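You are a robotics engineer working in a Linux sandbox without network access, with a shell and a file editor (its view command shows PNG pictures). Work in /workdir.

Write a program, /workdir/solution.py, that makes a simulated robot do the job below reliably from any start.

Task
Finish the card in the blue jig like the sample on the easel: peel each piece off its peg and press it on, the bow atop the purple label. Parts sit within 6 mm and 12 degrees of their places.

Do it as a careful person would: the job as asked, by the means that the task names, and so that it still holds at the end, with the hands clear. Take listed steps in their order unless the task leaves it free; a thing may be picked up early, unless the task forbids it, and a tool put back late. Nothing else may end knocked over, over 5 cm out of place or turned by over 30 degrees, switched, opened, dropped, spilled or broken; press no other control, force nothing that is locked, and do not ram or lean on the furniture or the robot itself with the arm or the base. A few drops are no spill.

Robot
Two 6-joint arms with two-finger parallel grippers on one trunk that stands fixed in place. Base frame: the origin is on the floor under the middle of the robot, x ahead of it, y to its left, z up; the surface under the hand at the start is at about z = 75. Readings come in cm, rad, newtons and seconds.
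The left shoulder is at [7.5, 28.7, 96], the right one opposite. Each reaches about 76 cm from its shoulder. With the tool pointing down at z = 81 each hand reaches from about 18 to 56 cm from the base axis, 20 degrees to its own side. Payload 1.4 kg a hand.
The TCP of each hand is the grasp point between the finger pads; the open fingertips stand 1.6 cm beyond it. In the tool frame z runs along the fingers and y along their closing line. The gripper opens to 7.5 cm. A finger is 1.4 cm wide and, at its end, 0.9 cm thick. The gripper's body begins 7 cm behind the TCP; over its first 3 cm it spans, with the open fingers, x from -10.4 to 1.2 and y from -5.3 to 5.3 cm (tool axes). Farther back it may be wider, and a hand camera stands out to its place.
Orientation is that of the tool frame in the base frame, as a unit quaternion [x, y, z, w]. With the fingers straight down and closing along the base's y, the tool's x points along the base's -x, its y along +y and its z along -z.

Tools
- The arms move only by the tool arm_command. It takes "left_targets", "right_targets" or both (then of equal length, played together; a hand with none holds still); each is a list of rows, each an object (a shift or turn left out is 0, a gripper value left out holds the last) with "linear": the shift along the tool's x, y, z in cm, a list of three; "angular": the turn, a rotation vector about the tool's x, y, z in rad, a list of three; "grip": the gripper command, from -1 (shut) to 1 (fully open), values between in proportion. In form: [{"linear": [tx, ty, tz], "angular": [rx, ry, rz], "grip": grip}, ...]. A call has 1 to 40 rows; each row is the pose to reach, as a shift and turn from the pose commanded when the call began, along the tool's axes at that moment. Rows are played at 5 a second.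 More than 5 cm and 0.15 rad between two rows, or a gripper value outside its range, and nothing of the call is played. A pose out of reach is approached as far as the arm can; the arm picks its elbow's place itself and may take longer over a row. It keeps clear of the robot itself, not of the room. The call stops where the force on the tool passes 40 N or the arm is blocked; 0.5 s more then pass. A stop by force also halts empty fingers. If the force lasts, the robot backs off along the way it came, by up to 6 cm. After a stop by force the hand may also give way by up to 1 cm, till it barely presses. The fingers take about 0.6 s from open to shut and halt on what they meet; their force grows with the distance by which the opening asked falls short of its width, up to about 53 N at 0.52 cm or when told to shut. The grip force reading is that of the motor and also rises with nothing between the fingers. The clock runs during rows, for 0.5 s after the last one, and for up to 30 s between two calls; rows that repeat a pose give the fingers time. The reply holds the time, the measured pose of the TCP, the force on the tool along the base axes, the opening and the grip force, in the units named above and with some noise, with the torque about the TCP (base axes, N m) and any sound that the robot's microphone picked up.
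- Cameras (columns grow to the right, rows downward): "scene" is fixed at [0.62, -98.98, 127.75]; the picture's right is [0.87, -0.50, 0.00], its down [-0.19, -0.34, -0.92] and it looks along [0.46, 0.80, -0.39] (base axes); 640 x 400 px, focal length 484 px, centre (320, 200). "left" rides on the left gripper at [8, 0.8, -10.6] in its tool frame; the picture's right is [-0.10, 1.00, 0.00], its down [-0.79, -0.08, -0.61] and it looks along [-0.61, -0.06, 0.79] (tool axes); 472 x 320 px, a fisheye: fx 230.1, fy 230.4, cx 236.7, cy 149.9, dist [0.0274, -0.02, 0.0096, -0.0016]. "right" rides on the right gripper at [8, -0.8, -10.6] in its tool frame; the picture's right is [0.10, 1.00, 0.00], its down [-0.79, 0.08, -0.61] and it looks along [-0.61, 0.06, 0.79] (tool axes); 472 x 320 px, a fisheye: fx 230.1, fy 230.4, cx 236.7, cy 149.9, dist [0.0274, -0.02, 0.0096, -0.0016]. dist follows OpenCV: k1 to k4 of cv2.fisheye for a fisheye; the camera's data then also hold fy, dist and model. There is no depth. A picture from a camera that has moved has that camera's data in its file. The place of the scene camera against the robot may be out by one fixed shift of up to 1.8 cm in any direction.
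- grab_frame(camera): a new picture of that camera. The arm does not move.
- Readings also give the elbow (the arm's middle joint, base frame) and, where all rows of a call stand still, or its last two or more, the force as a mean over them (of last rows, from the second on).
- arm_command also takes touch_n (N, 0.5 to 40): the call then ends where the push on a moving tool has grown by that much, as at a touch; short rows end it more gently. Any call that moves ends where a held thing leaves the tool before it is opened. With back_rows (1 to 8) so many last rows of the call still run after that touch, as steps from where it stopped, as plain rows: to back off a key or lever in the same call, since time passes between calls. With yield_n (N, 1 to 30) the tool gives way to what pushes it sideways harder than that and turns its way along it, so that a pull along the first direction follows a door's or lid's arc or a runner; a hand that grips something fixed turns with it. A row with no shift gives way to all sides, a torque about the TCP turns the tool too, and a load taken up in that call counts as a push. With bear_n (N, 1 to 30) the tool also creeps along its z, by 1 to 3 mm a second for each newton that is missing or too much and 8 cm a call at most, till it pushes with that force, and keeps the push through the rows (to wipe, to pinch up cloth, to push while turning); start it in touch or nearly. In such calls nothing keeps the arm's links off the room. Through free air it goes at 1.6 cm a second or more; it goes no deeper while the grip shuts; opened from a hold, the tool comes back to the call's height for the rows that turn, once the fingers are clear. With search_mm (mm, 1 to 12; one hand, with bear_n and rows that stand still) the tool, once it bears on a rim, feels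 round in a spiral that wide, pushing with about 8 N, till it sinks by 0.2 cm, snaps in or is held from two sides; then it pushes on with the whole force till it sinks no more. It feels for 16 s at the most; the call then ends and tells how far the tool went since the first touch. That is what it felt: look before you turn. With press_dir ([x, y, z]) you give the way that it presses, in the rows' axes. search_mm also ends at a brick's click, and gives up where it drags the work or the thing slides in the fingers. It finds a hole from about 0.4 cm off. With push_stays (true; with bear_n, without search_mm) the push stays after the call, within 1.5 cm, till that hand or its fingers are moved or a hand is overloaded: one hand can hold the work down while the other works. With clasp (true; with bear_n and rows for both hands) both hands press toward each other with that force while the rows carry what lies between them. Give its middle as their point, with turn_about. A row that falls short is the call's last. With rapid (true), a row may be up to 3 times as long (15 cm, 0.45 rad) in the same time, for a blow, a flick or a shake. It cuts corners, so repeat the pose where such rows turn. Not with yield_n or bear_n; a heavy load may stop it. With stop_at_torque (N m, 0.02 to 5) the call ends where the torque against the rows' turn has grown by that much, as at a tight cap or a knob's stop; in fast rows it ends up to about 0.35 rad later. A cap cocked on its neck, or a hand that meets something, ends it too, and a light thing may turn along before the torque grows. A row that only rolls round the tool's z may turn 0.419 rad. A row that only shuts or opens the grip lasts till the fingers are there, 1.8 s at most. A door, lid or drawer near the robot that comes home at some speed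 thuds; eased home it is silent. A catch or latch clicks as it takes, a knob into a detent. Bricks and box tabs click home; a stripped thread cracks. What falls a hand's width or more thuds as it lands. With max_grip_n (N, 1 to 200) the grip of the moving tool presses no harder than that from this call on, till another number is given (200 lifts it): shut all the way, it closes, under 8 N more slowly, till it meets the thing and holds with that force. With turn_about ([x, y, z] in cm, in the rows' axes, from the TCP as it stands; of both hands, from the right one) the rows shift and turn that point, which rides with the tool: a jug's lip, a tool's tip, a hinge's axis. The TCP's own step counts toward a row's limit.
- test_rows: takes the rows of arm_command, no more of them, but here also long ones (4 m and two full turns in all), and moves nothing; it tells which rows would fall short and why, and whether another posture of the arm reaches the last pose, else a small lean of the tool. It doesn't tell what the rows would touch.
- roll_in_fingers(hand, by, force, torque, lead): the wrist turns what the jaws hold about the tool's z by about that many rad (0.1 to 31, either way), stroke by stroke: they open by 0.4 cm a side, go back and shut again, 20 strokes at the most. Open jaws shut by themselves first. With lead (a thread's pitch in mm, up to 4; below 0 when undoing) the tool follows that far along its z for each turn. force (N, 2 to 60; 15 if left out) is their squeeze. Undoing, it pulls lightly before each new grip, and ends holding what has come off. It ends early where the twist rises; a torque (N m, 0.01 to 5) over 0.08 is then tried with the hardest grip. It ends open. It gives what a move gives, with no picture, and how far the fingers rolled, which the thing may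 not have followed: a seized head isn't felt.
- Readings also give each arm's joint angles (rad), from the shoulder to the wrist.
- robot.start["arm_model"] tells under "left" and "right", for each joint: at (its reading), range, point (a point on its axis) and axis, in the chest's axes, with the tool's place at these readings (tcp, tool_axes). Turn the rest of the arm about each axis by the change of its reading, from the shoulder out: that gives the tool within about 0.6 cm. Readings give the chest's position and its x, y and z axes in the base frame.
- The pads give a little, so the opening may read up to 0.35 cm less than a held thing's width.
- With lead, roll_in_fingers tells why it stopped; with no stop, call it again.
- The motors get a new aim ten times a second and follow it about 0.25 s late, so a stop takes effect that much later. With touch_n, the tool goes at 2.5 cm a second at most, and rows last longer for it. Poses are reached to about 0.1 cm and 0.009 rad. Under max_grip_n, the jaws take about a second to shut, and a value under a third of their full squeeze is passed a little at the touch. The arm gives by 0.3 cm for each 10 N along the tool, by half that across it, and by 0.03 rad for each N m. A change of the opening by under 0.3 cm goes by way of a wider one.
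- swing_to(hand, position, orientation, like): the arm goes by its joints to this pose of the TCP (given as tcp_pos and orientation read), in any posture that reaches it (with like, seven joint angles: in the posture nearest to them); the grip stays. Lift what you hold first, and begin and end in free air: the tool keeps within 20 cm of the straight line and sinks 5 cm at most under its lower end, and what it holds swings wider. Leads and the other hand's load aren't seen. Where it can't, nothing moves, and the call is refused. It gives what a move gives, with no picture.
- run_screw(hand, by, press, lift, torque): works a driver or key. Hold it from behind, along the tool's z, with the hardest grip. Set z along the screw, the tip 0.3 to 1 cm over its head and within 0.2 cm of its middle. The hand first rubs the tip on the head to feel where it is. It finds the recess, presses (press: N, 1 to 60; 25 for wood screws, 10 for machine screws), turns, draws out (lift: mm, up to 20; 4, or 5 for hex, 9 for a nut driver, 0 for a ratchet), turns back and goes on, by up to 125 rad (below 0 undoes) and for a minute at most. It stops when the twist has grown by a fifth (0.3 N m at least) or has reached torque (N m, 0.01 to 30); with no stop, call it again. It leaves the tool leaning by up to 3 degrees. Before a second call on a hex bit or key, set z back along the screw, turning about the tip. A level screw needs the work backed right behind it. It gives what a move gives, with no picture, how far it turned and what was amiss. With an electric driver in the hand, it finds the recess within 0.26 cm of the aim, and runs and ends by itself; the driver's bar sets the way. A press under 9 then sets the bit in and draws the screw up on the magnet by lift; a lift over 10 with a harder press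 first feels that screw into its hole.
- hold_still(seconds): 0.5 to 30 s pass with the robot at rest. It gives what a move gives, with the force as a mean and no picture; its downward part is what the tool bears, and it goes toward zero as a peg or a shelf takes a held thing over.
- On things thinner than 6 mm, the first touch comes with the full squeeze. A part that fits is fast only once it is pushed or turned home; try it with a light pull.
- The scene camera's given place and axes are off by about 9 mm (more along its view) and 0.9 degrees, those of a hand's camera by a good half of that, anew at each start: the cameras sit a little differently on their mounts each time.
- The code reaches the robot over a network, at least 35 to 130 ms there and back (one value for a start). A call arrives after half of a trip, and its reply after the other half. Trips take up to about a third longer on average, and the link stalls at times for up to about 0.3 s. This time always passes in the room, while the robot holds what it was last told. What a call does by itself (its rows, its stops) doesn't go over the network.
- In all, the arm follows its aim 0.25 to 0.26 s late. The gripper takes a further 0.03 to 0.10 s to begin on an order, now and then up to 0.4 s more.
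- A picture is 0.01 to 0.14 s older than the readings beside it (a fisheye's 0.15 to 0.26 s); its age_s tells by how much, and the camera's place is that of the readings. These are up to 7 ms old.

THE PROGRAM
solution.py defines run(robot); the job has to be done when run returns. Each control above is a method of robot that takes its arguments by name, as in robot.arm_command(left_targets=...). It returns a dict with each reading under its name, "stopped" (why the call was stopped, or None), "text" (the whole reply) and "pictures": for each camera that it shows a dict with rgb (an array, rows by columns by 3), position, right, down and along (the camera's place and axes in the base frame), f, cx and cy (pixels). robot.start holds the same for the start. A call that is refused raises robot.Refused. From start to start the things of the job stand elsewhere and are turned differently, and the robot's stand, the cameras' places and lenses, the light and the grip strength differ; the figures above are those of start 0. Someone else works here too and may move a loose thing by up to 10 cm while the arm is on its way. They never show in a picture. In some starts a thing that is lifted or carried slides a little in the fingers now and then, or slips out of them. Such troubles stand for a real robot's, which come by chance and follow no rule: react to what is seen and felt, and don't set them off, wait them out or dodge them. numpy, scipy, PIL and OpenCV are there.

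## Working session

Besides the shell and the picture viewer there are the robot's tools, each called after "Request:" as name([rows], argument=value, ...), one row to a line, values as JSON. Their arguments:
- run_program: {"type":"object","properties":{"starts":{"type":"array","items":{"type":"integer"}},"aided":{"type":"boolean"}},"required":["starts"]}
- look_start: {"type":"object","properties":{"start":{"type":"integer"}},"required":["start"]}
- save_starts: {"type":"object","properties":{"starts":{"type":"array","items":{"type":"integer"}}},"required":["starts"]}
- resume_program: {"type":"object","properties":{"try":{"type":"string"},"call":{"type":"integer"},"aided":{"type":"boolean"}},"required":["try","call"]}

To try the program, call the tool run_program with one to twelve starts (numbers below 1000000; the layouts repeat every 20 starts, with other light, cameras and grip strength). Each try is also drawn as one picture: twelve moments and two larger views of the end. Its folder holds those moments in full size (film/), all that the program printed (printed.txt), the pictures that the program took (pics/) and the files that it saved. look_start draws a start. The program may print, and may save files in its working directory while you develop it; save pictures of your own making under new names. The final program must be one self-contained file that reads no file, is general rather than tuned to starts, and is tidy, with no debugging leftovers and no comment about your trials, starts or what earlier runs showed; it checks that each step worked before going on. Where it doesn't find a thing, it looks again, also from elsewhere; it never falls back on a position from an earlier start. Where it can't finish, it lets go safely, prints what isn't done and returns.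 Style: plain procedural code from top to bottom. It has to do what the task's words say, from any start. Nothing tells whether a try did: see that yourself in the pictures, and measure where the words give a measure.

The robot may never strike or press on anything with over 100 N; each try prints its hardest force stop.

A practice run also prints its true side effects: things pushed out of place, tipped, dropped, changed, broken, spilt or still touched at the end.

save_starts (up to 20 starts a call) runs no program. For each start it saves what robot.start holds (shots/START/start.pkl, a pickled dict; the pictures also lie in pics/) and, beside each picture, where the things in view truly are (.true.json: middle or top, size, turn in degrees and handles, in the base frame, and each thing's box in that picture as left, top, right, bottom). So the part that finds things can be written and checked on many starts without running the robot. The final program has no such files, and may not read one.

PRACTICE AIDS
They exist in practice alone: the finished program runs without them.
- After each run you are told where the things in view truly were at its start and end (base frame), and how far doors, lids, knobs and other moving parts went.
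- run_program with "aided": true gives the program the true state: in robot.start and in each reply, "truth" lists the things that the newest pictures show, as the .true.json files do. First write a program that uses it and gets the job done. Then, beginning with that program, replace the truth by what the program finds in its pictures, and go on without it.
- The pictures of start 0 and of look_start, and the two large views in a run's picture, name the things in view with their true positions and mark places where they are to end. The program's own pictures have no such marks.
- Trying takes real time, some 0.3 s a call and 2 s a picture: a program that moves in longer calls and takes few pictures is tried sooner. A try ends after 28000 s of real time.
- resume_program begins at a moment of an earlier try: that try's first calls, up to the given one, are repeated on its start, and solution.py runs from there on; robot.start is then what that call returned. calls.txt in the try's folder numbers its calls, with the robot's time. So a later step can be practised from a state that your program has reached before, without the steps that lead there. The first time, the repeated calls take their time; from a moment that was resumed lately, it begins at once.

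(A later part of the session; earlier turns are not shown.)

Request:
run_program(starts=[201,203,205,207,209,211,213,215,217,219], aided=false)

```text
start 201: the program ran to its end; ended at 1047 s after 502 calls; force stops 0; side effects: none; picture: runs/069_start201/film.png
truly, at the start (base frame, cm): moon sticker middle [24.1, 7.1, 75.9], turned 30.0 degrees; round label sticker middle [21.0, -0.7, 75.2], turned -123.0 degrees; pumpkin sticker middle [33.6, -19.8, 75.2], turned 93.0 degrees; bat sticker middle [22.1, -8.0, 75.6], turned 9.0 degrees; banner sticker middle [44.7, -1.6, 75.2], turned 118.0 degrees; ribbon bow middle [24.7, -18.1, 75.4], turned 125.0 degrees; bare black card middle [31.5, 16.0, 75.7], turned -90.0 degrees; glue stick cap middle [50.0, 14.5, 82.8], turned 90.0 degrees; glue stick middle [50.0, 14.5, 79.0], turned 90.0 degrees; sample easel middle [33.3, 32.9, 82.5], turned -80.0 degrees; punch lever middle [57.8, -3.5, 80.4], turned to -0.0 degrees (shut 0.0, open 17.0); circle punch middle [58.0, -3.5, 77.3], turned 90.0 degrees; purple card strip middle [62.0, 5.5, 75.0], turned 93.0 degrees
truly, at the end (base frame, cm): moon sticker middle [34.5, 15.9, 76.0], turned 91.0 degrees; round label sticker middle [34.3, 15.4, 76.4], turned -90.0 degrees; pumpkin sticker middle [28.4, 18.7, 76.0], turned -89.0 degrees; bat sticker middle [29.4, 14.0, 76.0], turned -91.0 degrees; banner sticker middle [26.3, 14.2, 76.0], turned -89.0 degrees; ribbon bow middle [35.3, 15.5, 77.0], turned -90.0 degrees; sample easel middle [33.3, 32.9, 82.5], turned -80.0 degrees; bare black card middle [31.5, 16.0, 75.7], turned -90.0 degrees; glue stick cap middle [50.0, 14.5, 82.8], turned 90.0 degrees; glue stick middle [50.0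, 14.5, 79.0], turned 90.0 degrees; tablet middle [61.5, -32.4, 75.8], turned 90.0 degrees; bare acrylic block middle [64.9, -52.1, 75.9], turned 130.0 degrees
truly, parts that move: punch lever turns from 0 (shut) to 17 (open) degrees: -0 at the start, -0 to -0 on the way, -0 at the end; press crank turns from 0 (shut) to 1440 (open) degrees: 0 at the start, 0 to 0 on the way, 0 at the end; steel roller turns from -10 (shut) to 1100 (open) degrees: 0 at the start, 0 to 0 on the way, 0 at the end; tablet power key slides from 0 (shut) to 2 (open) mm: -0 at the start, -0 to -0 on the way, -0 at the end
All six pieces are pressed on in their places.

start 203: the program ran to its end; ended at 963 s after 460 calls; force stops 0; side effects: none; picture: runs/069_start203/film.png
truly, at the start (base frame, cm): moon sticker middle [40.6, -5.9, 75.6], turned -56.0 degrees; round label sticker middle [24.4, 11.3, 76.0], turned 75.0 degrees; pumpkin sticker middle [24.1, -17.7, 75.6], turned -131.0 degrees; bat sticker middle [37.4, 8.5, 75.9], turned 73.0 degrees; banner sticker middle [30.9, -3.8, 75.8], turned 137.0 degrees; ribbon bow middle [28.6, 5.3, 76.0], turned -42.0 degrees; bare black card middle [31.5, 16.0, 75.7], turned -90.0 degrees; glue stick cap middle [50.0, 14.5, 82.8], turned 90.0 degrees; sample easel middle [30.8, 34.3, 82.5], turned -71.0 degrees; glue stick middle [50.0, 14.5, 79.0], turned 90.0 degrees; punch lever middle [57.8, -3.5, 80.4], turned to -0.0 degrees (shut 0.0, open 17.0); circle punch middle [58.0, -3.5, 77.3], turned 90.0 degrees
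truly, at the end (base frame, cm): moon sticker middle [34.6, 15.8, 76.0], turned 66.0 degrees; round label sticker middle [34.4, 15.6, 76.4], turned -88.0 degrees; pumpkin sticker middle [28.3, 18.7, 76.0], turned -89.0 degrees; bat sticker middle [29.5, 14.1, 76.0], turned -88.0 degrees; banner sticker middle [26.5, 14.0, 76.0], turned -90.0 degrees; ribbon bow middle [35.4, 15.5, 77.0], turned -90.0 degrees; sample easel middle [30.8, 34.3, 82.5], turned -71.0 degrees; bare black card middle [31.4, 16.1, 75.7], turned -90.0 degrees; glue stick cap middle [50.0, 14.5, 82.8], turned 90.0 degrees; glue stick middle [50.0, 14.5, 79.0], turned 90.0 degrees; tablet middle [61.5, -32.4, 75.8], turned 90.0 degrees; bare acrylic block middle [64.9, -52.1, 75.9], turned 130.0 degrees
truly, parts that move: punch lever turns from 0 (shut) to 17 (open) degrees: -0 at the start, -0 to -0 on the way, -0 at the end; press crank turns from 0 (shut) to 1440 (open) degrees: 0 at the start, 0 to 0 on the way, 0 at the end; steel roller turns from -10 (shut) to 1100 (open) degrees: 0 at the start, 0 to 0 on the way, 0 at the end; tablet power key slides from 0 (shut) to 2 (open) mm: -0 at the start, -0 to -0 on the way, -0 at the end
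All six pieces are pressed on in their places.

start 205: the program ran to its end; ended at 962 s after 463 calls; force stops 0; side effects: none; picture: runs/069_start205/film.png
truly, at the start (base frame, cm): moon sticker middle [52.3, -9.3, 75.5], turned 25.0 degrees; round label sticker middle [42.3, -13.5, 75.8], turned -176.0 degrees; pumpkin sticker middle [54.7, -23.3, 75.2], turned 123.0 degrees; bat sticker middle [32.0, -21.6, 75.5], turned -97.0 degrees; banner sticker middle [41.8, 1.5, 76.0], turned -34.0 degrees; ribbon bow middle [44.3, -26.2, 76.0], turned 74.0 degrees; bare black card middle [41.5, 6.0, 75.7], turned -90.0 degrees; sample easel middle [51.3, 23.9, 82.5], turned -124.0 degrees; glue stick cap middle [60.0, 4.5, 82.8], turned 90.0 degrees; glue stick middle [60.0, 4.5, 79.0], turned 90.0 degrees; punch lever middle [67.8, -13.5, 80.4], turned to -0.0 degrees (shut 0.0, open 17.0); circle punch middle [68.0, -13.5, 77.3], turned 90.0 degrees
truly, at the end (base frame, cm): moon sticker middle [44.7, 5.8, 76.0], turned 65.0 degrees; round label sticker middle [44.4, 5.4, 76.4], turned -90.0 degrees; pumpkin sticker middle [38.3, 8.5, 76.0], turned -91.0 degrees; bat sticker middle [39.3, 3.9, 76.0], turned -89.0 degrees; banner sticker middle [36.4, 4.0, 76.0], turned -90.0 degrees; ribbon bow middle [45.0, 5.6, 77.0], turned -94.0 degrees; sample easel middle [51.3, 23.9, 82.5], turned -124.0 degrees; bare black card middle [41.5, 6.0, 75.7], turned -90.0 degrees; tablet power key middle [68.0, -28.7, 75.8], slid to -0.0 (shut 0.0, open 0.2)
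truly, parts that move: punch lever turns from 0 (shut) to 17 (open) degrees: -0 at the start, -0 to -0 on the way, -0 at the end; press crank turns from 0 (shut) to 1440 (open) degrees: 0 at the start, 0 to 0 on the way, 0 at the end; steel roller turns from -10 (shut) to 1100 (open) degrees: 0 at the start, 0 to 0 on the way, 0 at the end; tablet power key slides from 0 (shut) to 2 (open) mm: -0 at the start, -0 to -0 on the way, -0 at the end
All six pieces are pressed on in their places.

start 207: the program ran to its end; ended at 994 s after 466 calls; force stops 0; side effects: none; picture: runs/069_start207/film.png
truly, at the start (base frame, cm): moon sticker middle [35.4, 13.8, 76.0], turned 125.0 degrees; round label sticker middle [41.7, -9.6, 75.2], turned 98.0 degrees; pumpkin sticker middle [41.4, -1.9, 75.6], turned 136.0 degrees; bat sticker middle [30.8, 4.3, 75.8], turned -152.0 degrees; banner sticker middle [24.2, 12.3, 75.5], turned 156.0 degrees; ribbon bow middle [21.9, 5.7, 75.4], turned 45.0 degrees; sample easel middle [32.1, 36.7, 82.5], turned -92.0 degrees; bare black card middle [31.5, 21.0, 75.7], turned -90.0 degrees; glue stick cap middle [50.0, 19.5, 82.8], turned 90.0 degrees; glue stick middle [50.0, 19.5, 79.0], turned 90.0 degrees; tablet middle [61.5, -27.4, 75.8], turned 90.0 degrees; bare acrylic block middle [64.9, -47.1, 75.9], turned 130.0 degrees; punch lever middle [57.8, 1.5, 80.4], turned to -0.0 degrees (shut 0.0, open 17.0); circle punch middle [58.0, 1.5, 77.3], turned 90.0 degrees; purple card strip middle [62.0, 10.5, 75.0], turned 93.0 degrees
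truly, at the end (base frame, cm): moon sticker middle [34.7, 20.8, 76.0], turned 44.0 degrees; round label sticker middle [34.4, 20.5, 76.4], turned -91.0 degrees; pumpkin sticker middle [28.4, 23.7, 76.0], turned -88.0 degrees; bat sticker middle [29.6, 18.8, 76.0], turned -90.0 degrees; banner sticker middle [26.6, 19.0, 76.0], turned -90.0 degrees; ribbon bow middle [35.3, 20.5, 77.0], turned -89.0 degrees; sample easel middle [32.1, 36.7, 82.5], turned -92.0 degrees; bare black card middle [31.4, 21.0, 75.7], turned -90.0 degrees; glue stick cap middle [50.0, 19.5, 82.8], turned 90.0 degrees; glue stick middle [50.0, 19.5, 79.0], turned 90.0 degrees; tablet middle [61.5, -27.4, 75.8], turned 90.0 degrees; bare acrylic block middle [64.9, -47.1, 75.9], turned 130.0 degrees
truly, parts that move: punch lever turns from 0 (shut) to 17 (open) degrees: -0 at the start, -0 to -0 on the way, -0 at the end; press crank turns from 0 (shut) to 1440 (open) degrees: 0 at the start, 0 to 0 on the way, 0 at the end; steel roller turns from -10 (shut) to 1100 (open) degrees: 0 at the start, 0 to 0 on the way, 0 at the end; tablet power key slides from 0 (shut) to 2 (open) mm: -0 at the start, -0 to -0 on the way, -0 at the end
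All six pieces are pressed on in their places.

start 209: the program ran to its end; ended at 876 s after 409 calls; force stops 0; side effects: none; picture: runs/069_start209/film.png
truly, at the start (base frame, cm): moon sticker middle [35.5, -3.3, 77.8], turned -90.0 degrees; round label sticker middle [42.2, -2.5, 75.2], turned -149.0 degrees; pumpkin sticker middle [43.5, -24.3, 75.2], turned -137.0 degrees; bat sticker middle [24.7, -20.6, 75.8], turned 133.0 degrees; banner sticker middle [24.2, -15.3, 75.8], turned -4.0 degrees; ribbon bow middle [42.7, -11.0, 75.4], turned 38.0 degrees; sample easel middle [42.6, 28.1, 82.5], turned -106.0 degrees; punch lever middle [57.8, -8.5, 80.4], turned to -0.0 degrees (shut 0.0, open 17.0); bare black card middle [31.5, 11.0, 75.7], turned -90.0 degrees; circle punch middle [58.0, -8.5, 77.3], turned 90.0 degrees; tablet middle [61.5, -37.4, 75.8], turned 90.0 degrees; glue stick cap middle [50.0, 9.5, 82.8], turned 90.0 degrees; glue stick middle [50.0, 9.5, 79.0], turned 90.0 degrees; burnisher middle [68.0, -22.1, 75.2], turned 90.0 degrees
truly, at the end (base frame, cm): moon sticker middle [34.7, 11.0, 76.0], turned -90.0 degrees; round label sticker middle [34.5, 10.5, 76.4], turned -89.0 degrees; pumpkin sticker middle [28.3, 13.8, 76.0], turned -91.0 degrees; bat sticker middle [29.4, 9.0, 76.0], turned -90.0 degrees; banner sticker middle [26.6, 9.0, 76.0], turned -90.0 degrees; ribbon bow middle [35.4, 10.4, 77.0], turned -90.0 degrees; sample easel middle [42.6, 28.1, 82.5], turned -106.0 degrees; bare black card middle [31.5, 11.0, 75.7], turned -90.0 degrees; glue stick cap middle [50.0, 9.5, 82.8], turned 90.0 degrees; tablet middle [61.5, -37.4, 75.8], turned 90.0 degrees; glue stick middle [50.0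, 9.5, 79.0], turned 90.0 degrees; punch lever middle [57.8, -8.5, 80.4], turned to -0.0 degrees (shut 0.0, open 17.0); circle punch middle [58.0, -8.5, 77.3], turned 90.0 degrees; bare acrylic block middle [64.9, -57.1, 75.9], turned 130.0 degrees
truly, parts that move: punch lever turns from 0 (shut) to 17 (open) degrees: -0 at the start, -0 to -0 on the way, -0 at the end; press crank turns from 0 (shut) to 1440 (open) degrees: 0 at the start, 0 to 0 on the way, 0 at the end; steel roller turns from -10 (shut) to 1100 (open) degrees: 0 at the start, 0 to 0 on the way, 0 at the end; tablet power key slides from 0 (shut) to 2 (open) mm: -0 at the start, -0 to -0 on the way, -0 at the end
All six pieces are pressed on in their places.

start 211: the program ran to its end; ended at 984 s after 460 calls; force stops 0; side effects: none; picture: runs/069_start211/film.png
truly, at the start (base frame, cm): moon sticker middle [47.8, 6.4, 75.9], turned 150.0 degrees; round label sticker middle [46.9, -13.5, 75.8], turned 41.0 degrees; pumpkin sticker middle [56.0, -18.1, 75.2], turned 6.0 degrees; bat sticker middle [58.6, -8.7, 75.2], turned -28.0 degrees; banner sticker middle [36.5, -10.2, 75.2], turned 58.0 degrees; ribbon bow middle [46.0, -4.6, 76.0], turned 177.0 degrees; bare black card middle [46.5, 16.0, 75.7], turned -90.0 degrees; sample easel middle [53.8, 35.9, 82.5], turned -73.0 degrees; glue stick cap middle [65.0, 14.5, 82.8], turned 90.0 degrees; glue stick middle [65.0, 14.5, 79.0], turned 90.0 degrees; punch lever middle [72.8, -3.5, 80.4], turned to -0.0 degrees (shut 0.0, open 17.0); circle punch middle [73.0, -3.5, 77.3], turned 90.0 degrees
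truly, at the end (base frame, cm): moon sticker middle [49.7, 15.9, 76.0], turned -149.0 degrees; round label sticker middle [49.5, 15.5, 76.4], turned -89.0 degrees; pumpkin sticker middle [43.3, 18.7, 76.0], turned -89.0 degrees; bat sticker middle [44.2, 14.0, 76.0], turned -90.0 degrees; banner sticker middle [41.5, 14.0, 76.0], turned -91.0 degrees; ribbon bow middle [50.0, 15.6, 77.0], turned -91.0 degrees; sample easel middle [53.8, 35.9, 82.5], turned -73.0 degrees; bare black card middle [46.5, 16.0, 75.7], turned -90.0 degrees; glue stick cap middle [65.0, 14.5, 82.8], turned 90.0 degrees
truly, parts that move: punch lever turns from 0 (shut) to 17 (open) degrees: -0 at the start, -0 to -0 on the way, -0 at the end; press crank turns from 0 (shut) to 1440 (open) degrees: 0 at the start, 0 to 0 on the way, 0 at the end; steel roller turns from -10 (shut) to 1100 (open) degrees: 0 at the start, 0 to 0 on the way, 0 at the end; tablet power key slides from 0 (shut) to 2 (open) mm: -0 at the start, -0 to -0 on the way, -0 at the end
All six pieces are pressed on in their places.

start 213: the program ran to its end; ended at 970 s after 431 calls; force stops 0; side effects: none; picture: runs/069_start213/film.png
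truly, at the start (base frame, cm): moon sticker middle [33.9, 2.3, 75.9], turned 69.0 degrees; round label sticker middle [41.6, -22.2, 75.6], turned 143.0 degrees; pumpkin sticker middle [49.6, -16.5, 75.2], turned -118.0 degrees; bat sticker middle [46.0, 4.8, 75.8], turned -14.0 degrees; banner sticker middle [27.4, -22.7, 75.2], turned 91.0 degrees; ribbon bow middle [46.5, -4.5, 75.4], turned 92.0 degrees; sample easel middle [44.4, 28.2, 82.5], turned -98.0 degrees; punch lever middle [62.8, -8.5, 80.4], turned to -0.0 degrees (shut 0.0, open 17.0); circle punch middle [63.0, -8.5, 77.3], turned 90.0 degrees; bare black card middle [36.5, 11.0, 75.7], turned -90.0 degrees; glue stick cap middle [55.0, 9.5, 82.8], turned 90.0 degrees; tablet middle [66.5, -37.4, 75.8], turned 90.0 degrees; glue stick middle [55.0, 9.5, 79.0], turned 90.0 degrees
truly, at the end (base frame, cm): moon sticker middle [39.8, 10.9, 76.0], turned 149.0 degrees; round label sticker middle [39.4, 10.4, 76.4], turned -88.0 degrees; pumpkin sticker middle [33.3, 13.8, 76.0], turned -91.0 degrees; bat sticker middle [34.6, 8.9, 76.0], turned -89.0 degrees; banner sticker middle [31.6, 9.1, 76.0], turned -90.0 degrees; ribbon bow middle [40.3, 10.4, 77.0], turned -91.0 degrees; sample easel middle [44.4, 28.2, 82.5], turned -98.0 degrees; bare black card middle [36.5, 11.0, 75.7], turned -90.0 degrees; glue stick cap middle [55.0, 9.5, 82.8], turned 90.0 degrees; tablet power key middle [63.0, -23.7, 75.8], slid to -0.0 (shut 0.0, open 0.2); tablet middle [66.5, -37.4, 75.8], turned 90.0 degrees; glue stick middle [55.0, 9.5, 79.0], turned 90.0 degrees
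truly, parts that move: punch lever turns from 0 (shut) to 17 (open) degrees: -0 at the start, -0 to -0 on the way, -0 at the end; press crank turns from 0 (shut) to 1440 (open) degrees: 0 at the start, 0 to 0 on the way, 0 at the end; steel roller turns from -10 (shut) to 1100 (open) degrees: 0 at the start, 0 to 0 on the way, 0 at the end; tablet power key slides from 0 (shut) to 2 (open) mm: -0 at the start, -0 to -0 on the way, -0 at the end
All six pieces are pressed on in their places.

start 215: the program ran to its end; ended at 1318 s after 581 calls; force stops 0; side effects: none; picture: runs/069_start215/film.png
truly, at the start (base frame, cm): moon sticker middle [58.7, -14.1, 75.2], turned 18.0 degrees; round label sticker middle [58.9, -6.5, 75.2], turned 114.0 degrees; pumpkin sticker middle [47.8, -19.9, 75.2], turned 90.0 degrees; bat sticker middle [37.8, 7.2, 75.2], turned 0.0 degrees; banner sticker middle [37.1, -17.3, 75.5], turned -114.0 degrees; ribbon bow middle [36.9, -6.2, 75.4], turned 131.0 degrees; bare black card middle [46.5, 16.0, 75.7], turned -90.0 degrees; sample easel middle [51.8, 32.2, 82.5], turned -83.0 degrees; glue stick cap middle [65.0, 14.5, 82.8], turned 90.0 degrees; glue stick middle [65.0, 14.5, 79.0], turned 90.0 degrees
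truly, at the end (base frame, cm): moon sticker middle [49.8, 15.8, 76.0], turned 139.0 degrees; round label sticker middle [49.4, 15.5, 76.4], turned -90.0 degrees; pumpkin sticker middle [43.4, 18.9, 76.0], turned -90.0 degrees; bat sticker middle [44.2, 14.0, 76.0], turned -91.0 degrees; banner sticker middle [41.7, 13.9, 76.0], turned -89.0 degrees; ribbon bow middle [50.2, 15.5, 77.0], turned -90.0 degrees; sample easel middle [51.8, 32.2, 82.5], turned -83.0 degrees; bare black card middle [46.5, 16.0, 75.7], turned -90.0 degrees; glue stick cap middle [65.0, 14.5, 82.8], turned 90.0 degrees
truly, parts that move: punch lever turns from 0 (shut) to 17 (open) degrees: -0 at the start, -0 to -0 on the way, -0 at the end; press crank turns from 0 (shut) to 1440 (open) degrees: 0 at the start, 0 to 0 on the way, 0 at the end; steel roller turns from -10 (shut) to 1100 (open) degrees: 0 at the start, 0 to 0 on the way, 0 at the end; tablet power key slides from 0 (shut) to 2 (open) mm: -0 at the start, -0 to -0 on the way, -0 at the end
All six pieces are pressed on in their places.

start 217: the program ran to its end; ended at 1136 s after 462 calls; force stops 0; side effects: none; picture: runs/069_start217/film.png
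truly, at the start (base frame, cm): moon sticker middle [38.8, -12.0, 75.2], turned 23.0 degrees; round label sticker middle [17.4, -16.8, 75.6], turned -122.0 degrees; pumpkin sticker middle [24.3, 2.5, 75.6], turned -121.0 degrees; bat sticker middle [38.0, -3.4, 75.2], turned 40.0 degrees; banner sticker middle [36.0, -24.4, 75.2], turned -93.0 degrees; ribbon bow middle [16.1, -5.8, 75.4], turned 131.0 degrees; bare black card middle [26.5, 11.0, 75.7], turned -90.0 degrees; glue stick cap middle [45.0, 9.5, 82.8], turned 90.0 degrees; glue stick middle [45.0, 9.5, 79.0], turned 90.0 degrees; sample easel middle [24.9, 25.8, 82.5], turned -86.0 degrees; punch lever middle [52.8, -8.5, 80.4], turned to -0.0 degrees (shut 0.0, open 17.0); tablet middle [56.5, -37.4, 75.8], turned 90.0 degrees; circle punch middle [53.0, -8.5, 77.3], turned 90.0 degrees; purple card strip middle [57.0, 0.5, 75.0], turned 93.0 degrees; burnisher middle [63.0, -22.1, 75.2], turned 90.0 degrees; clear tool cap middle [67.2, -26.4, 75.9], turned -13.0 degrees
truly, at the end (base frame, cm): moon sticker middle [29.6, 10.7, 76.0], turned -117.0 degrees; round label sticker middle [29.3, 10.1, 76.4], turned -89.0 degrees; pumpkin sticker middle [23.1, 13.6, 76.0], turned -90.0 degrees; bat sticker middle [24.5, 8.8, 76.0], turned -90.0 degrees; banner sticker middle [21.7, 8.9, 76.0], turned -90.0 degrees; ribbon bow middle [30.3, 10.2, 77.0], turned -90.0 degrees; sample easel middle [24.9, 25.8, 82.5], turned -86.0 degrees; tablet middle [56.5, -37.4, 75.8], turned 90.0 degrees; tablet power key middle [53.0, -23.7, 75.8], slid to -0.0 (shut 0.0, open 0.2); glue stick cap middle [45.0, 9.5, 82.8], turned 90.0 degrees; bare black card middle [26.5, 11.0, 75.7], turned -90.0 degrees; glue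 stick middle [45.0, 9.5, 79.0], turned 90.0 degrees; punch lever middle [52.8, -8.5, 80.4], turned to -0.0 degrees (shut 0.0, open 17.0); press crank middle [71.0, 30.9, 88.2], turned to 0.0 degrees (shut 0.0, open 1440.0); bare acrylic block middle [59.9, -57.1, 75.9], turned 130.0 degrees; circle punch middle [53.0, -8.5, 77.3], turned 90.0 degrees
truly, parts that move: punch lever turns from 0 (shut) to 17 (open) degrees: -0 at the start, -0 to -0 on the way, -0 at the end; steel roller turns from -10 (shut) to 1100 (open) degrees: 0 at the start, 0 to 0 on the way, 0 at the end; press crank turns from 0 (shut) to 1440 (open) degrees: 0 at the start, 0 to 0 on the way, 0 at the end; tablet power key slides from 0 (shut) to 2 (open) mm: -0 at the start, -0 to -0 on the way, -0 at the end
All six pieces are pressed on in their places.

start 219: the program ran to its end; ended at 1161 s after 520 calls; force stops 0; side effects: none; picture: runs/069_start219/film.png
truly, at the start (base frame, cm): moon sticker middle [23.6, 5.7, 76.0], turned 154.0 degrees; round label sticker middle [17.2, -23.2, 75.2], turned -118.0 degrees; pumpkin sticker middle [39.7, -16.6, 75.2], turned -171.0 degrees; bat sticker middle [17.0, -11.9, 75.6], turned -177.0 degrees; banner sticker middle [34.8, -10.7, 75.7], turned -99.0 degrees; ribbon bow middle [35.2, 3.6, 76.0], turned -62.0 degrees; glue stick cap middle [45.0, 9.5, 82.8], turned 90.0 degrees; bare black card middle [26.5, 11.0, 75.7], turned -90.0 degrees; sample easel middle [36.8, 26.8, 82.5], turned -94.0 degrees; glue stick middle [45.0, 9.5, 79.0], turned 90.0 degrees; punch lever middle [52.8, -8.5, 80.4], turned to -0.0 degrees (shut 0.0, open 17.0); circle punch middle [53.0, -8.5, 77.3], turned 90.0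 degrees; purple card strip middle [57.0, 0.5, 75.0], turned 93.0 degrees; burnisher middle [63.0, -22.1, 75.2], turned 90.0 degrees; tablet middle [56.5, -37.4, 75.8], turned 90.0 degrees; button dish middle [65.5, -11.0, 76.2], turned 90.0 degrees
truly, at the end (base frame, cm): moon sticker middle [29.7, 10.9, 76.0], turned 174.0 degrees; round label sticker middle [29.3, 10.5, 76.4], turned -92.0 degrees; pumpkin sticker middle [23.2, 13.6, 76.0], turned -88.0 degrees; bat sticker middle [24.7, 9.1, 76.0], turned -90.0 degrees; banner sticker middle [21.6, 9.0, 76.0], turned -89.0 degrees; ribbon bow middle [30.2, 10.3, 77.0], turned -91.0 degrees; sample easel middle [36.8, 26.8, 82.5], turned -94.0 degrees; tablet middle [56.5, -37.4, 75.8], turned 90.0 degrees; tablet power key middle [53.0, -23.7, 75.8], slid to -0.0 (shut 0.0, open 0.2); glue stick cap middle [45.0, 9.5, 82.8], turned 90.0 degrees; bare black card middle [26.5, 11.0, 75.7], turned -90.0 degrees; glue stick middle [45.0, 9.5, 79.0], turned 90.0 degrees; punch lever middle [52.8, -8.5, 80.4], turned to -0.0 degrees (shut 0.0, open 17.0); press crank middle [71.0, 30.9, 88.2], turned to 0.0 degrees (shut 0.0, open 1440.0); bare acrylic block middle [59.9, -57.1, 75.9], turned 130.0 degrees; circle punch middle [53.0, -8.5, 77.3], turned 90.0 degrees
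truly, parts that move: punch lever turns from 0 (shut) to 17 (open) degrees: -0 at the start, -0 to -0 on the way, -0 at the end; press crank turns from 0 (shut) to 1440 (open) degrees: 0 at the start, 0 to 0 on the way, 0 at the end; steel roller turns from -10 (shut) to 1100 (open) degrees: 0 at the start, 0 to 0 on the way, 0 at the end; tablet power key slides from 0 (shut) to 2 (open) mm: -0 at the start, -0 to -0 on the way, -0 at the end
All six pieces are pressed on in their places.
```

```bash
cd /workdir; cat > /tmp/chk.py <<'E'
import numpy as np,sys
G={'moon':(0.16,3.19),'label':(0.56,2.9),'pumpkin':(-2.66,-3.16),'bat':(2.04,-1.89),'banner':(2.04,-4.84),'bow':(0.56,3.83)}
for l in sys.stdin:
    if not l.strip(): continue
    s,*v=l.split(); v=np.float64(v); c=v[:2]; P=v[2:].reshape(6,3); o=[]
    for (n,g),p in zip(G.items(),P):
        o.append((n,10*np.hypot(p[0]-c[0]-g[1],p[1]-c[1]+g[0]),0 if n=='moon' else abs(p[2]+90)))
    print(s,' '.join('%s %.1fmm/%d'%x for x in o),'| max %.1f mm %d deg'%(max(x[1] for x in o),max(x[2] for x in o)))
E
python /tmp/chk.py <<'E'
201 31.5 16.0  34.5 15.9 91  34.3 15.4 -90  28.4 18.7 -89  29.4 14.0 -91  26.3 14.2 -89  35.3 15.5 -90
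203 31.4 16.1  34.6 15.8 66  34.4 15.6 -88  28.3 18.7 -89  29.5 14.1 -88  26.5 14.0 -90  35.4 15.5 -90
205 41.5 6.0  44.7 5.8 65  44.4 5.4 -90  38.3 8.5 -91  39.3 3.9 -89  36.4 4.0 -90  45.0 5.6 -94
207 31.4 21.0  34.7 20.8 44  34.4 20.5 -91  28.4 23.7 -88  29.6 18.8 -90  26.6 19.0 -90  35.3 20.5 -89
209 31.5 11.0  34.7 11.0 -90  34.5 10.5 -89  28.3 13.8 -91  29.4 9.0 -90  26.6 9.0 -90  35.4 10.4 -90
211 46.5 16.0  49.7 15.9 -149  49.5 15.5 -89  43.3 18.7 -89  44.2 14.0 -90  41.5 14.0 -91  50.0 15.6 -91
213 36.5 11.0  39.8 10.9 149  39.4 10.4 -88  33.3 13.8 -91  34.6 8.9 -89  31.6 9.1 -90  40.3 10.4 -91
215 46.5 16.0  49.8 15.8 139  49.4 15.5 -90  43.4 18.9 -90  44.2 14.0 -91  41.7 13.9 -89  50.2 15.5 -90
217 26.5 11.0  29.6 10.7 -117  29.3 10.1 -89  23.1 13.6 -90  24.5 8.8 -90  21.7 8.9 -90  30.3 10.2 -90
219 26.5 11.0  29.7 10.9 174  29.3 10.5 -92  23.2 13.6 -88  24.7 9.1 -90  21.6 9.0 -89  30.2 10.3 -91
E
sed -n 1,90p src/00_head.py; head -5 runs/069_start215/calls.txt
```

```text
201 moon 2.0mm/0 label 1.1mm/0 pumpkin 0.7mm/1 bat 2.1mm/1 banner 4.3mm/1 bow 0.7mm/0 | max 4.3 mm 1 deg
203 moon 1.4mm/0 label 1.2mm/2 pumpkin 0.8mm/1 bat 0.4mm/2 banner 0.8mm/0 bow 1.7mm/0 | max 1.7 mm 2 deg
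205 moon 0.4mm/0 label 0.4mm/0 pumpkin 1.6mm/1 bat 3.2mm/1 banner 2.6mm/0 bow 3.7mm/4 | max 3.7 mm 4 deg
207 moon 1.2mm/0 label 1.2mm/1 pumpkin 1.6mm/2 bat 1.8mm/0 banner 0.6mm/0 bow 0.9mm/1 | max 1.8 mm 2 deg
209 moon 1.6mm/0 label 1.2mm/1 pumpkin 1.5mm/1 bat 2.1mm/0 banner 0.7mm/0 bow 0.8mm/0 | max 2.1 mm 1 deg
211 moon 0.6mm/0 label 1.2mm/1 pumpkin 0.6mm/1 bat 4.1mm/0 banner 1.6mm/1 bow 3.7mm/1 | max 4.1 mm 1 deg
213 moon 1.3mm/0 label 0.4mm/2 pumpkin 1.5mm/1 bat 0.6mm/1 banner 1.5mm/0 bow 0.5mm/1 | max 1.5 mm 2 deg
215 moon 1.2mm/0 label 0.6mm/0 pumpkin 2.5mm/0 bat 4.1mm/1 banner 0.7mm/1 bow 1.4mm/0 | max 4.1 mm 1 deg
217 moon 1.7mm/0 label 3.5mm/1 pumpkin 2.5mm/0 bat 1.9mm/0 banner 0.7mm/0 bow 2.4mm/0 | max 3.5 mm 1 deg
219 moon 0.6mm/0 label 1.2mm/2 pumpkin 1.5mm/2 bat 1.7mm/0 banner 0.7mm/1 bow 1.9mm/1 | max 1.9 mm 2 deg
"""Finish the card in the blue jig: take each piece, lay it in its place and press it on.

The hand cameras find the station, the pieces and, from the station's edges, where the fingertips
really are. Each piece is measured, carried to its place, measured again and only then pressed on.

Lengths are in cm. The card's frame has its origin on the table under the middle of the card,
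x to the card's right, y to its top and z up. All that is known of the world is kept in the dict w.
"""
from itertools import product

import cv2
import numpy as np
from numpy.linalg import inv
from scipy.ndimage import map_coordinates, maximum_filter1d
from scipy.optimize import least_squares
from scipy.spatial.transform import Rotation
from scipy.special import ndtr

UP = np.array([0.0, 0.0, 1.0])
HANDS = {"left": 1, "right": -1}
# The table's height, and how far the fingertips hang below the place that the motors read.
TABLE_Z, SAG = 75.0, 0.4

# The gripper, in the tool's axes from the fingertips; a finger's y counts outward from its pad.
TIP = 1.6
FULL_GAP = 7.5
JOINT_SPARE = np.array([0.1, 0.1, 0.0, 0.45, 0.03, 0.1, 0.06])
FINGER_OUTLINE = [(-3.59, 0, -4.5), (-2.09, 0, -2.1), (-0.4, 0, -0.05), (0.6, 0, 0), (0.6, 0.3, 0),
                  (0.88, 0.61, -3.06), (0.92, 1.96, -6.4)]
FINGER_PARTS = [FINGER_OUTLINE[1:6] + [(0.88, 0, -3.06)],
                FINGER_OUTLINE[:2] + FINGER_OUTLINE[5:] + [(-6.5, 0, -8), (0.9, 0, -8), (0.9, 2.3, -7.5)]]
# The steps that enclose a finger: height above the tip, back, front, thickness, and points along and across.
FINGER_LEVELS = [(-0.04, -0.72, 0.72, 0.9, 3, 3), (1.12, -3.15, 0.9, 1.0, 6, 2), (2.9, -5.1, 1.0, 1.4, 8, 2),
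                 (4.7, -7.2, 1.0, 2.0, 6, 2), (6.4, -9.0, 1.0, 2.4, 6, 2)]
# Boxes round the other parts: bounds, and heights above the tips. The wrist's motor counts from the axis of its roll.
BODY = [((-10.4, 1.2, -5.3, 5.3), (8.6, 11.6)), ((-9, 1.2, -4, 4), (15, 20)), ((1.2, 9.7, -2.2, 2.2), (10.6, 15))]
WRIST_MOTOR, ROLL_AXIS = [((-8.6, -3, -3.4, 3.4), (14.8, 21))], (-4.4, 0, 0)
BODY_EDGE = (1.2, 0, -8.2)
CAMERA_AXES = {hand: [(-0.0975 * side, 0.9952, 0), (-0.787, -0.077 * side, -0.612), (-0.609, -0.0596 * side, 0.791)]
               for hand, side in HANDS.items()}

COLOURS = {name: np.array(rgb, float) for name, rgb in {
    "card": (46, 36, 38), "jig": (92, 138, 165), "mat": (190, 151, 158), "wood": (207, 172, 127),
    "white": (240, 236, 228), "tape": (110, 170, 155), "brown": (115, 88, 58), "grey": (135, 133, 128),
    "yellow": (262, 255, 145), "purple": (117, 67, 148), "orange": (250, 148, 63), "lilac": (175, 123, 200),
    "green": (165, 195, 95), "navy": (90, 82, 112), "black": (52, 50, 50), "shade": (105, 78, 83)}.items()}

# The station's plates: colour, colour around it, bounds (x0, x1, y0, y1), height of top and of foot.
PLATES = [("card", "jig", (-5.44, 5.44, -7.05, 7.05), 0.8, 0.8),
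          ("jig", "mat", (-6.86, 6.86, -8.46, 8.46), 0.8, 0.0),
          ("wood", "mat", (10.6, 32.43, -7.92, 7.92), 0.6, 0.0),
          ("mat", "white", (-27.6, 34.98, -11.48, 12.97), 0.0, 0.0)]

PEGS = [(14.3, 3.98), (22.3, 3.98), (29.5, 3.98), (14.3, -4.5), (22.1, -4.5), (29.0, -4.5)]
PEG_RADIUS, PEG_TOP = 0.6, 2.55
# Room left for the tools behind the mat (bounds, height), and for the easel until its place is known.
KEEP_OUT = [((0.1, 2.9, 17.1, 19.9), 9.5), ((16, 23, 19.7, 25), 6.5), ((16, 23, 25, 34), 8.5),
            ((34.5, 63, 20.5, 40), 2.0), ((-40, -4, 24, 50), 18.0)]
EASEL_ROOM = ((-30, -7, -11, 22), 15.3)
# The easel about the middle of its foot: half width, half depth, height, and the slope and middle of the sample.
EASEL_X, EASEL_Y, EASEL_TOP, SAMPLE_SLOPE, SAMPLE_MIDDLE = 6.8, 6.1, 15.0, 0.956, (0, -1.32, 6.28)
TABLE_EDGE = -12.0
# The slab that carries the arms (base frame), and the distance from it that the arms keep with these parts of the hand.
SLAB_FRONT, SLAB_BOTTOM, SLAB_TOP, SLAB_SPARE = 15.0, 79.8, 85.0, 1.6
SHELL = [((-9.4, 0.7, -6.1, 6.1), (5.0, 6.2, 7.4, 8.7)), ((-7.4, 0.9, -3.1, 3.1), (10, 12, 14, 16, 19, 22)),
         ((7.7, 9.4, -1.6, 1.6), (12.6, 14, 15.5))]
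# The height maps of the table.
CELL, MAP_ORIGIN, MAP_SHAPE = 0.1, np.array([-45.0, -60.0]), (1100, 1200)

# Where the left hand stops to look for the station (x, y, yaw; base frame); the right one mirrors it.
FIRST_LOOKS = [[(37, 12, -0.5), (35, 26, -0.6)], [(42, 10, -1.0), (33, 30, 0.3)], [(30, 14, 0.0), (42, 32, -1.2)]]
# The points that are looked at in turn when a piece is missing.
SURVEY = [(20, 9), (33, -6), (4, -4), (33, 9), (20, -6), (8, 8), (42, 0), (25, 18), (10, 17), (-4, 10), (42, 14)]
LEANS = np.radians([-30, -20, -10, 0, 10, 20, 30])
GRIP_N, PRESS_N = 7.5, 13
# How far a fit may turn (rad) and shift a piece: freely, or only along the surface that it lies on.
LOOSE, LEVEL = (0.3, 0.3, 0.3, 1.0, 1.0, 1.0), (1e-4, 1e-4, 0.3, 0.6, 0.6, 1e-3)
# The long piece that serves to rake others out from under the slab, the dip of its far end and the length of a stroke.
RAKE, RAKE_DIP, RAKE_STROKE = "banner", 0.18, 3.8
# The stroke that turns a piece over on a peg: way past the peg, height, and share of the hand's lean; and those leans.
PEG_STROKE = np.array([(-4.0, 3.05, 1), (-0.6, 3.05, 1), (0.4, 3.05, 1), (3.6, 3.05, 1), (4.2, 1.9, 0.85)])
PEG_LEANS = np.radians([-45, -35, 35, 45, 52])
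# The bow's place along its y from the middle of a peg, at which it tips off.
BRINK = 0.58
# Tries for each piece, and the cost above which a grasp waits until the pieces round it are out of the way.
TRIES, AWKWARD = 16, 16
1 1.9 s arm_command
2 3.0 s hold_still
3 3.0 s grab_frame
4 4.6 s arm_command
5 5.7 s hold_still
```

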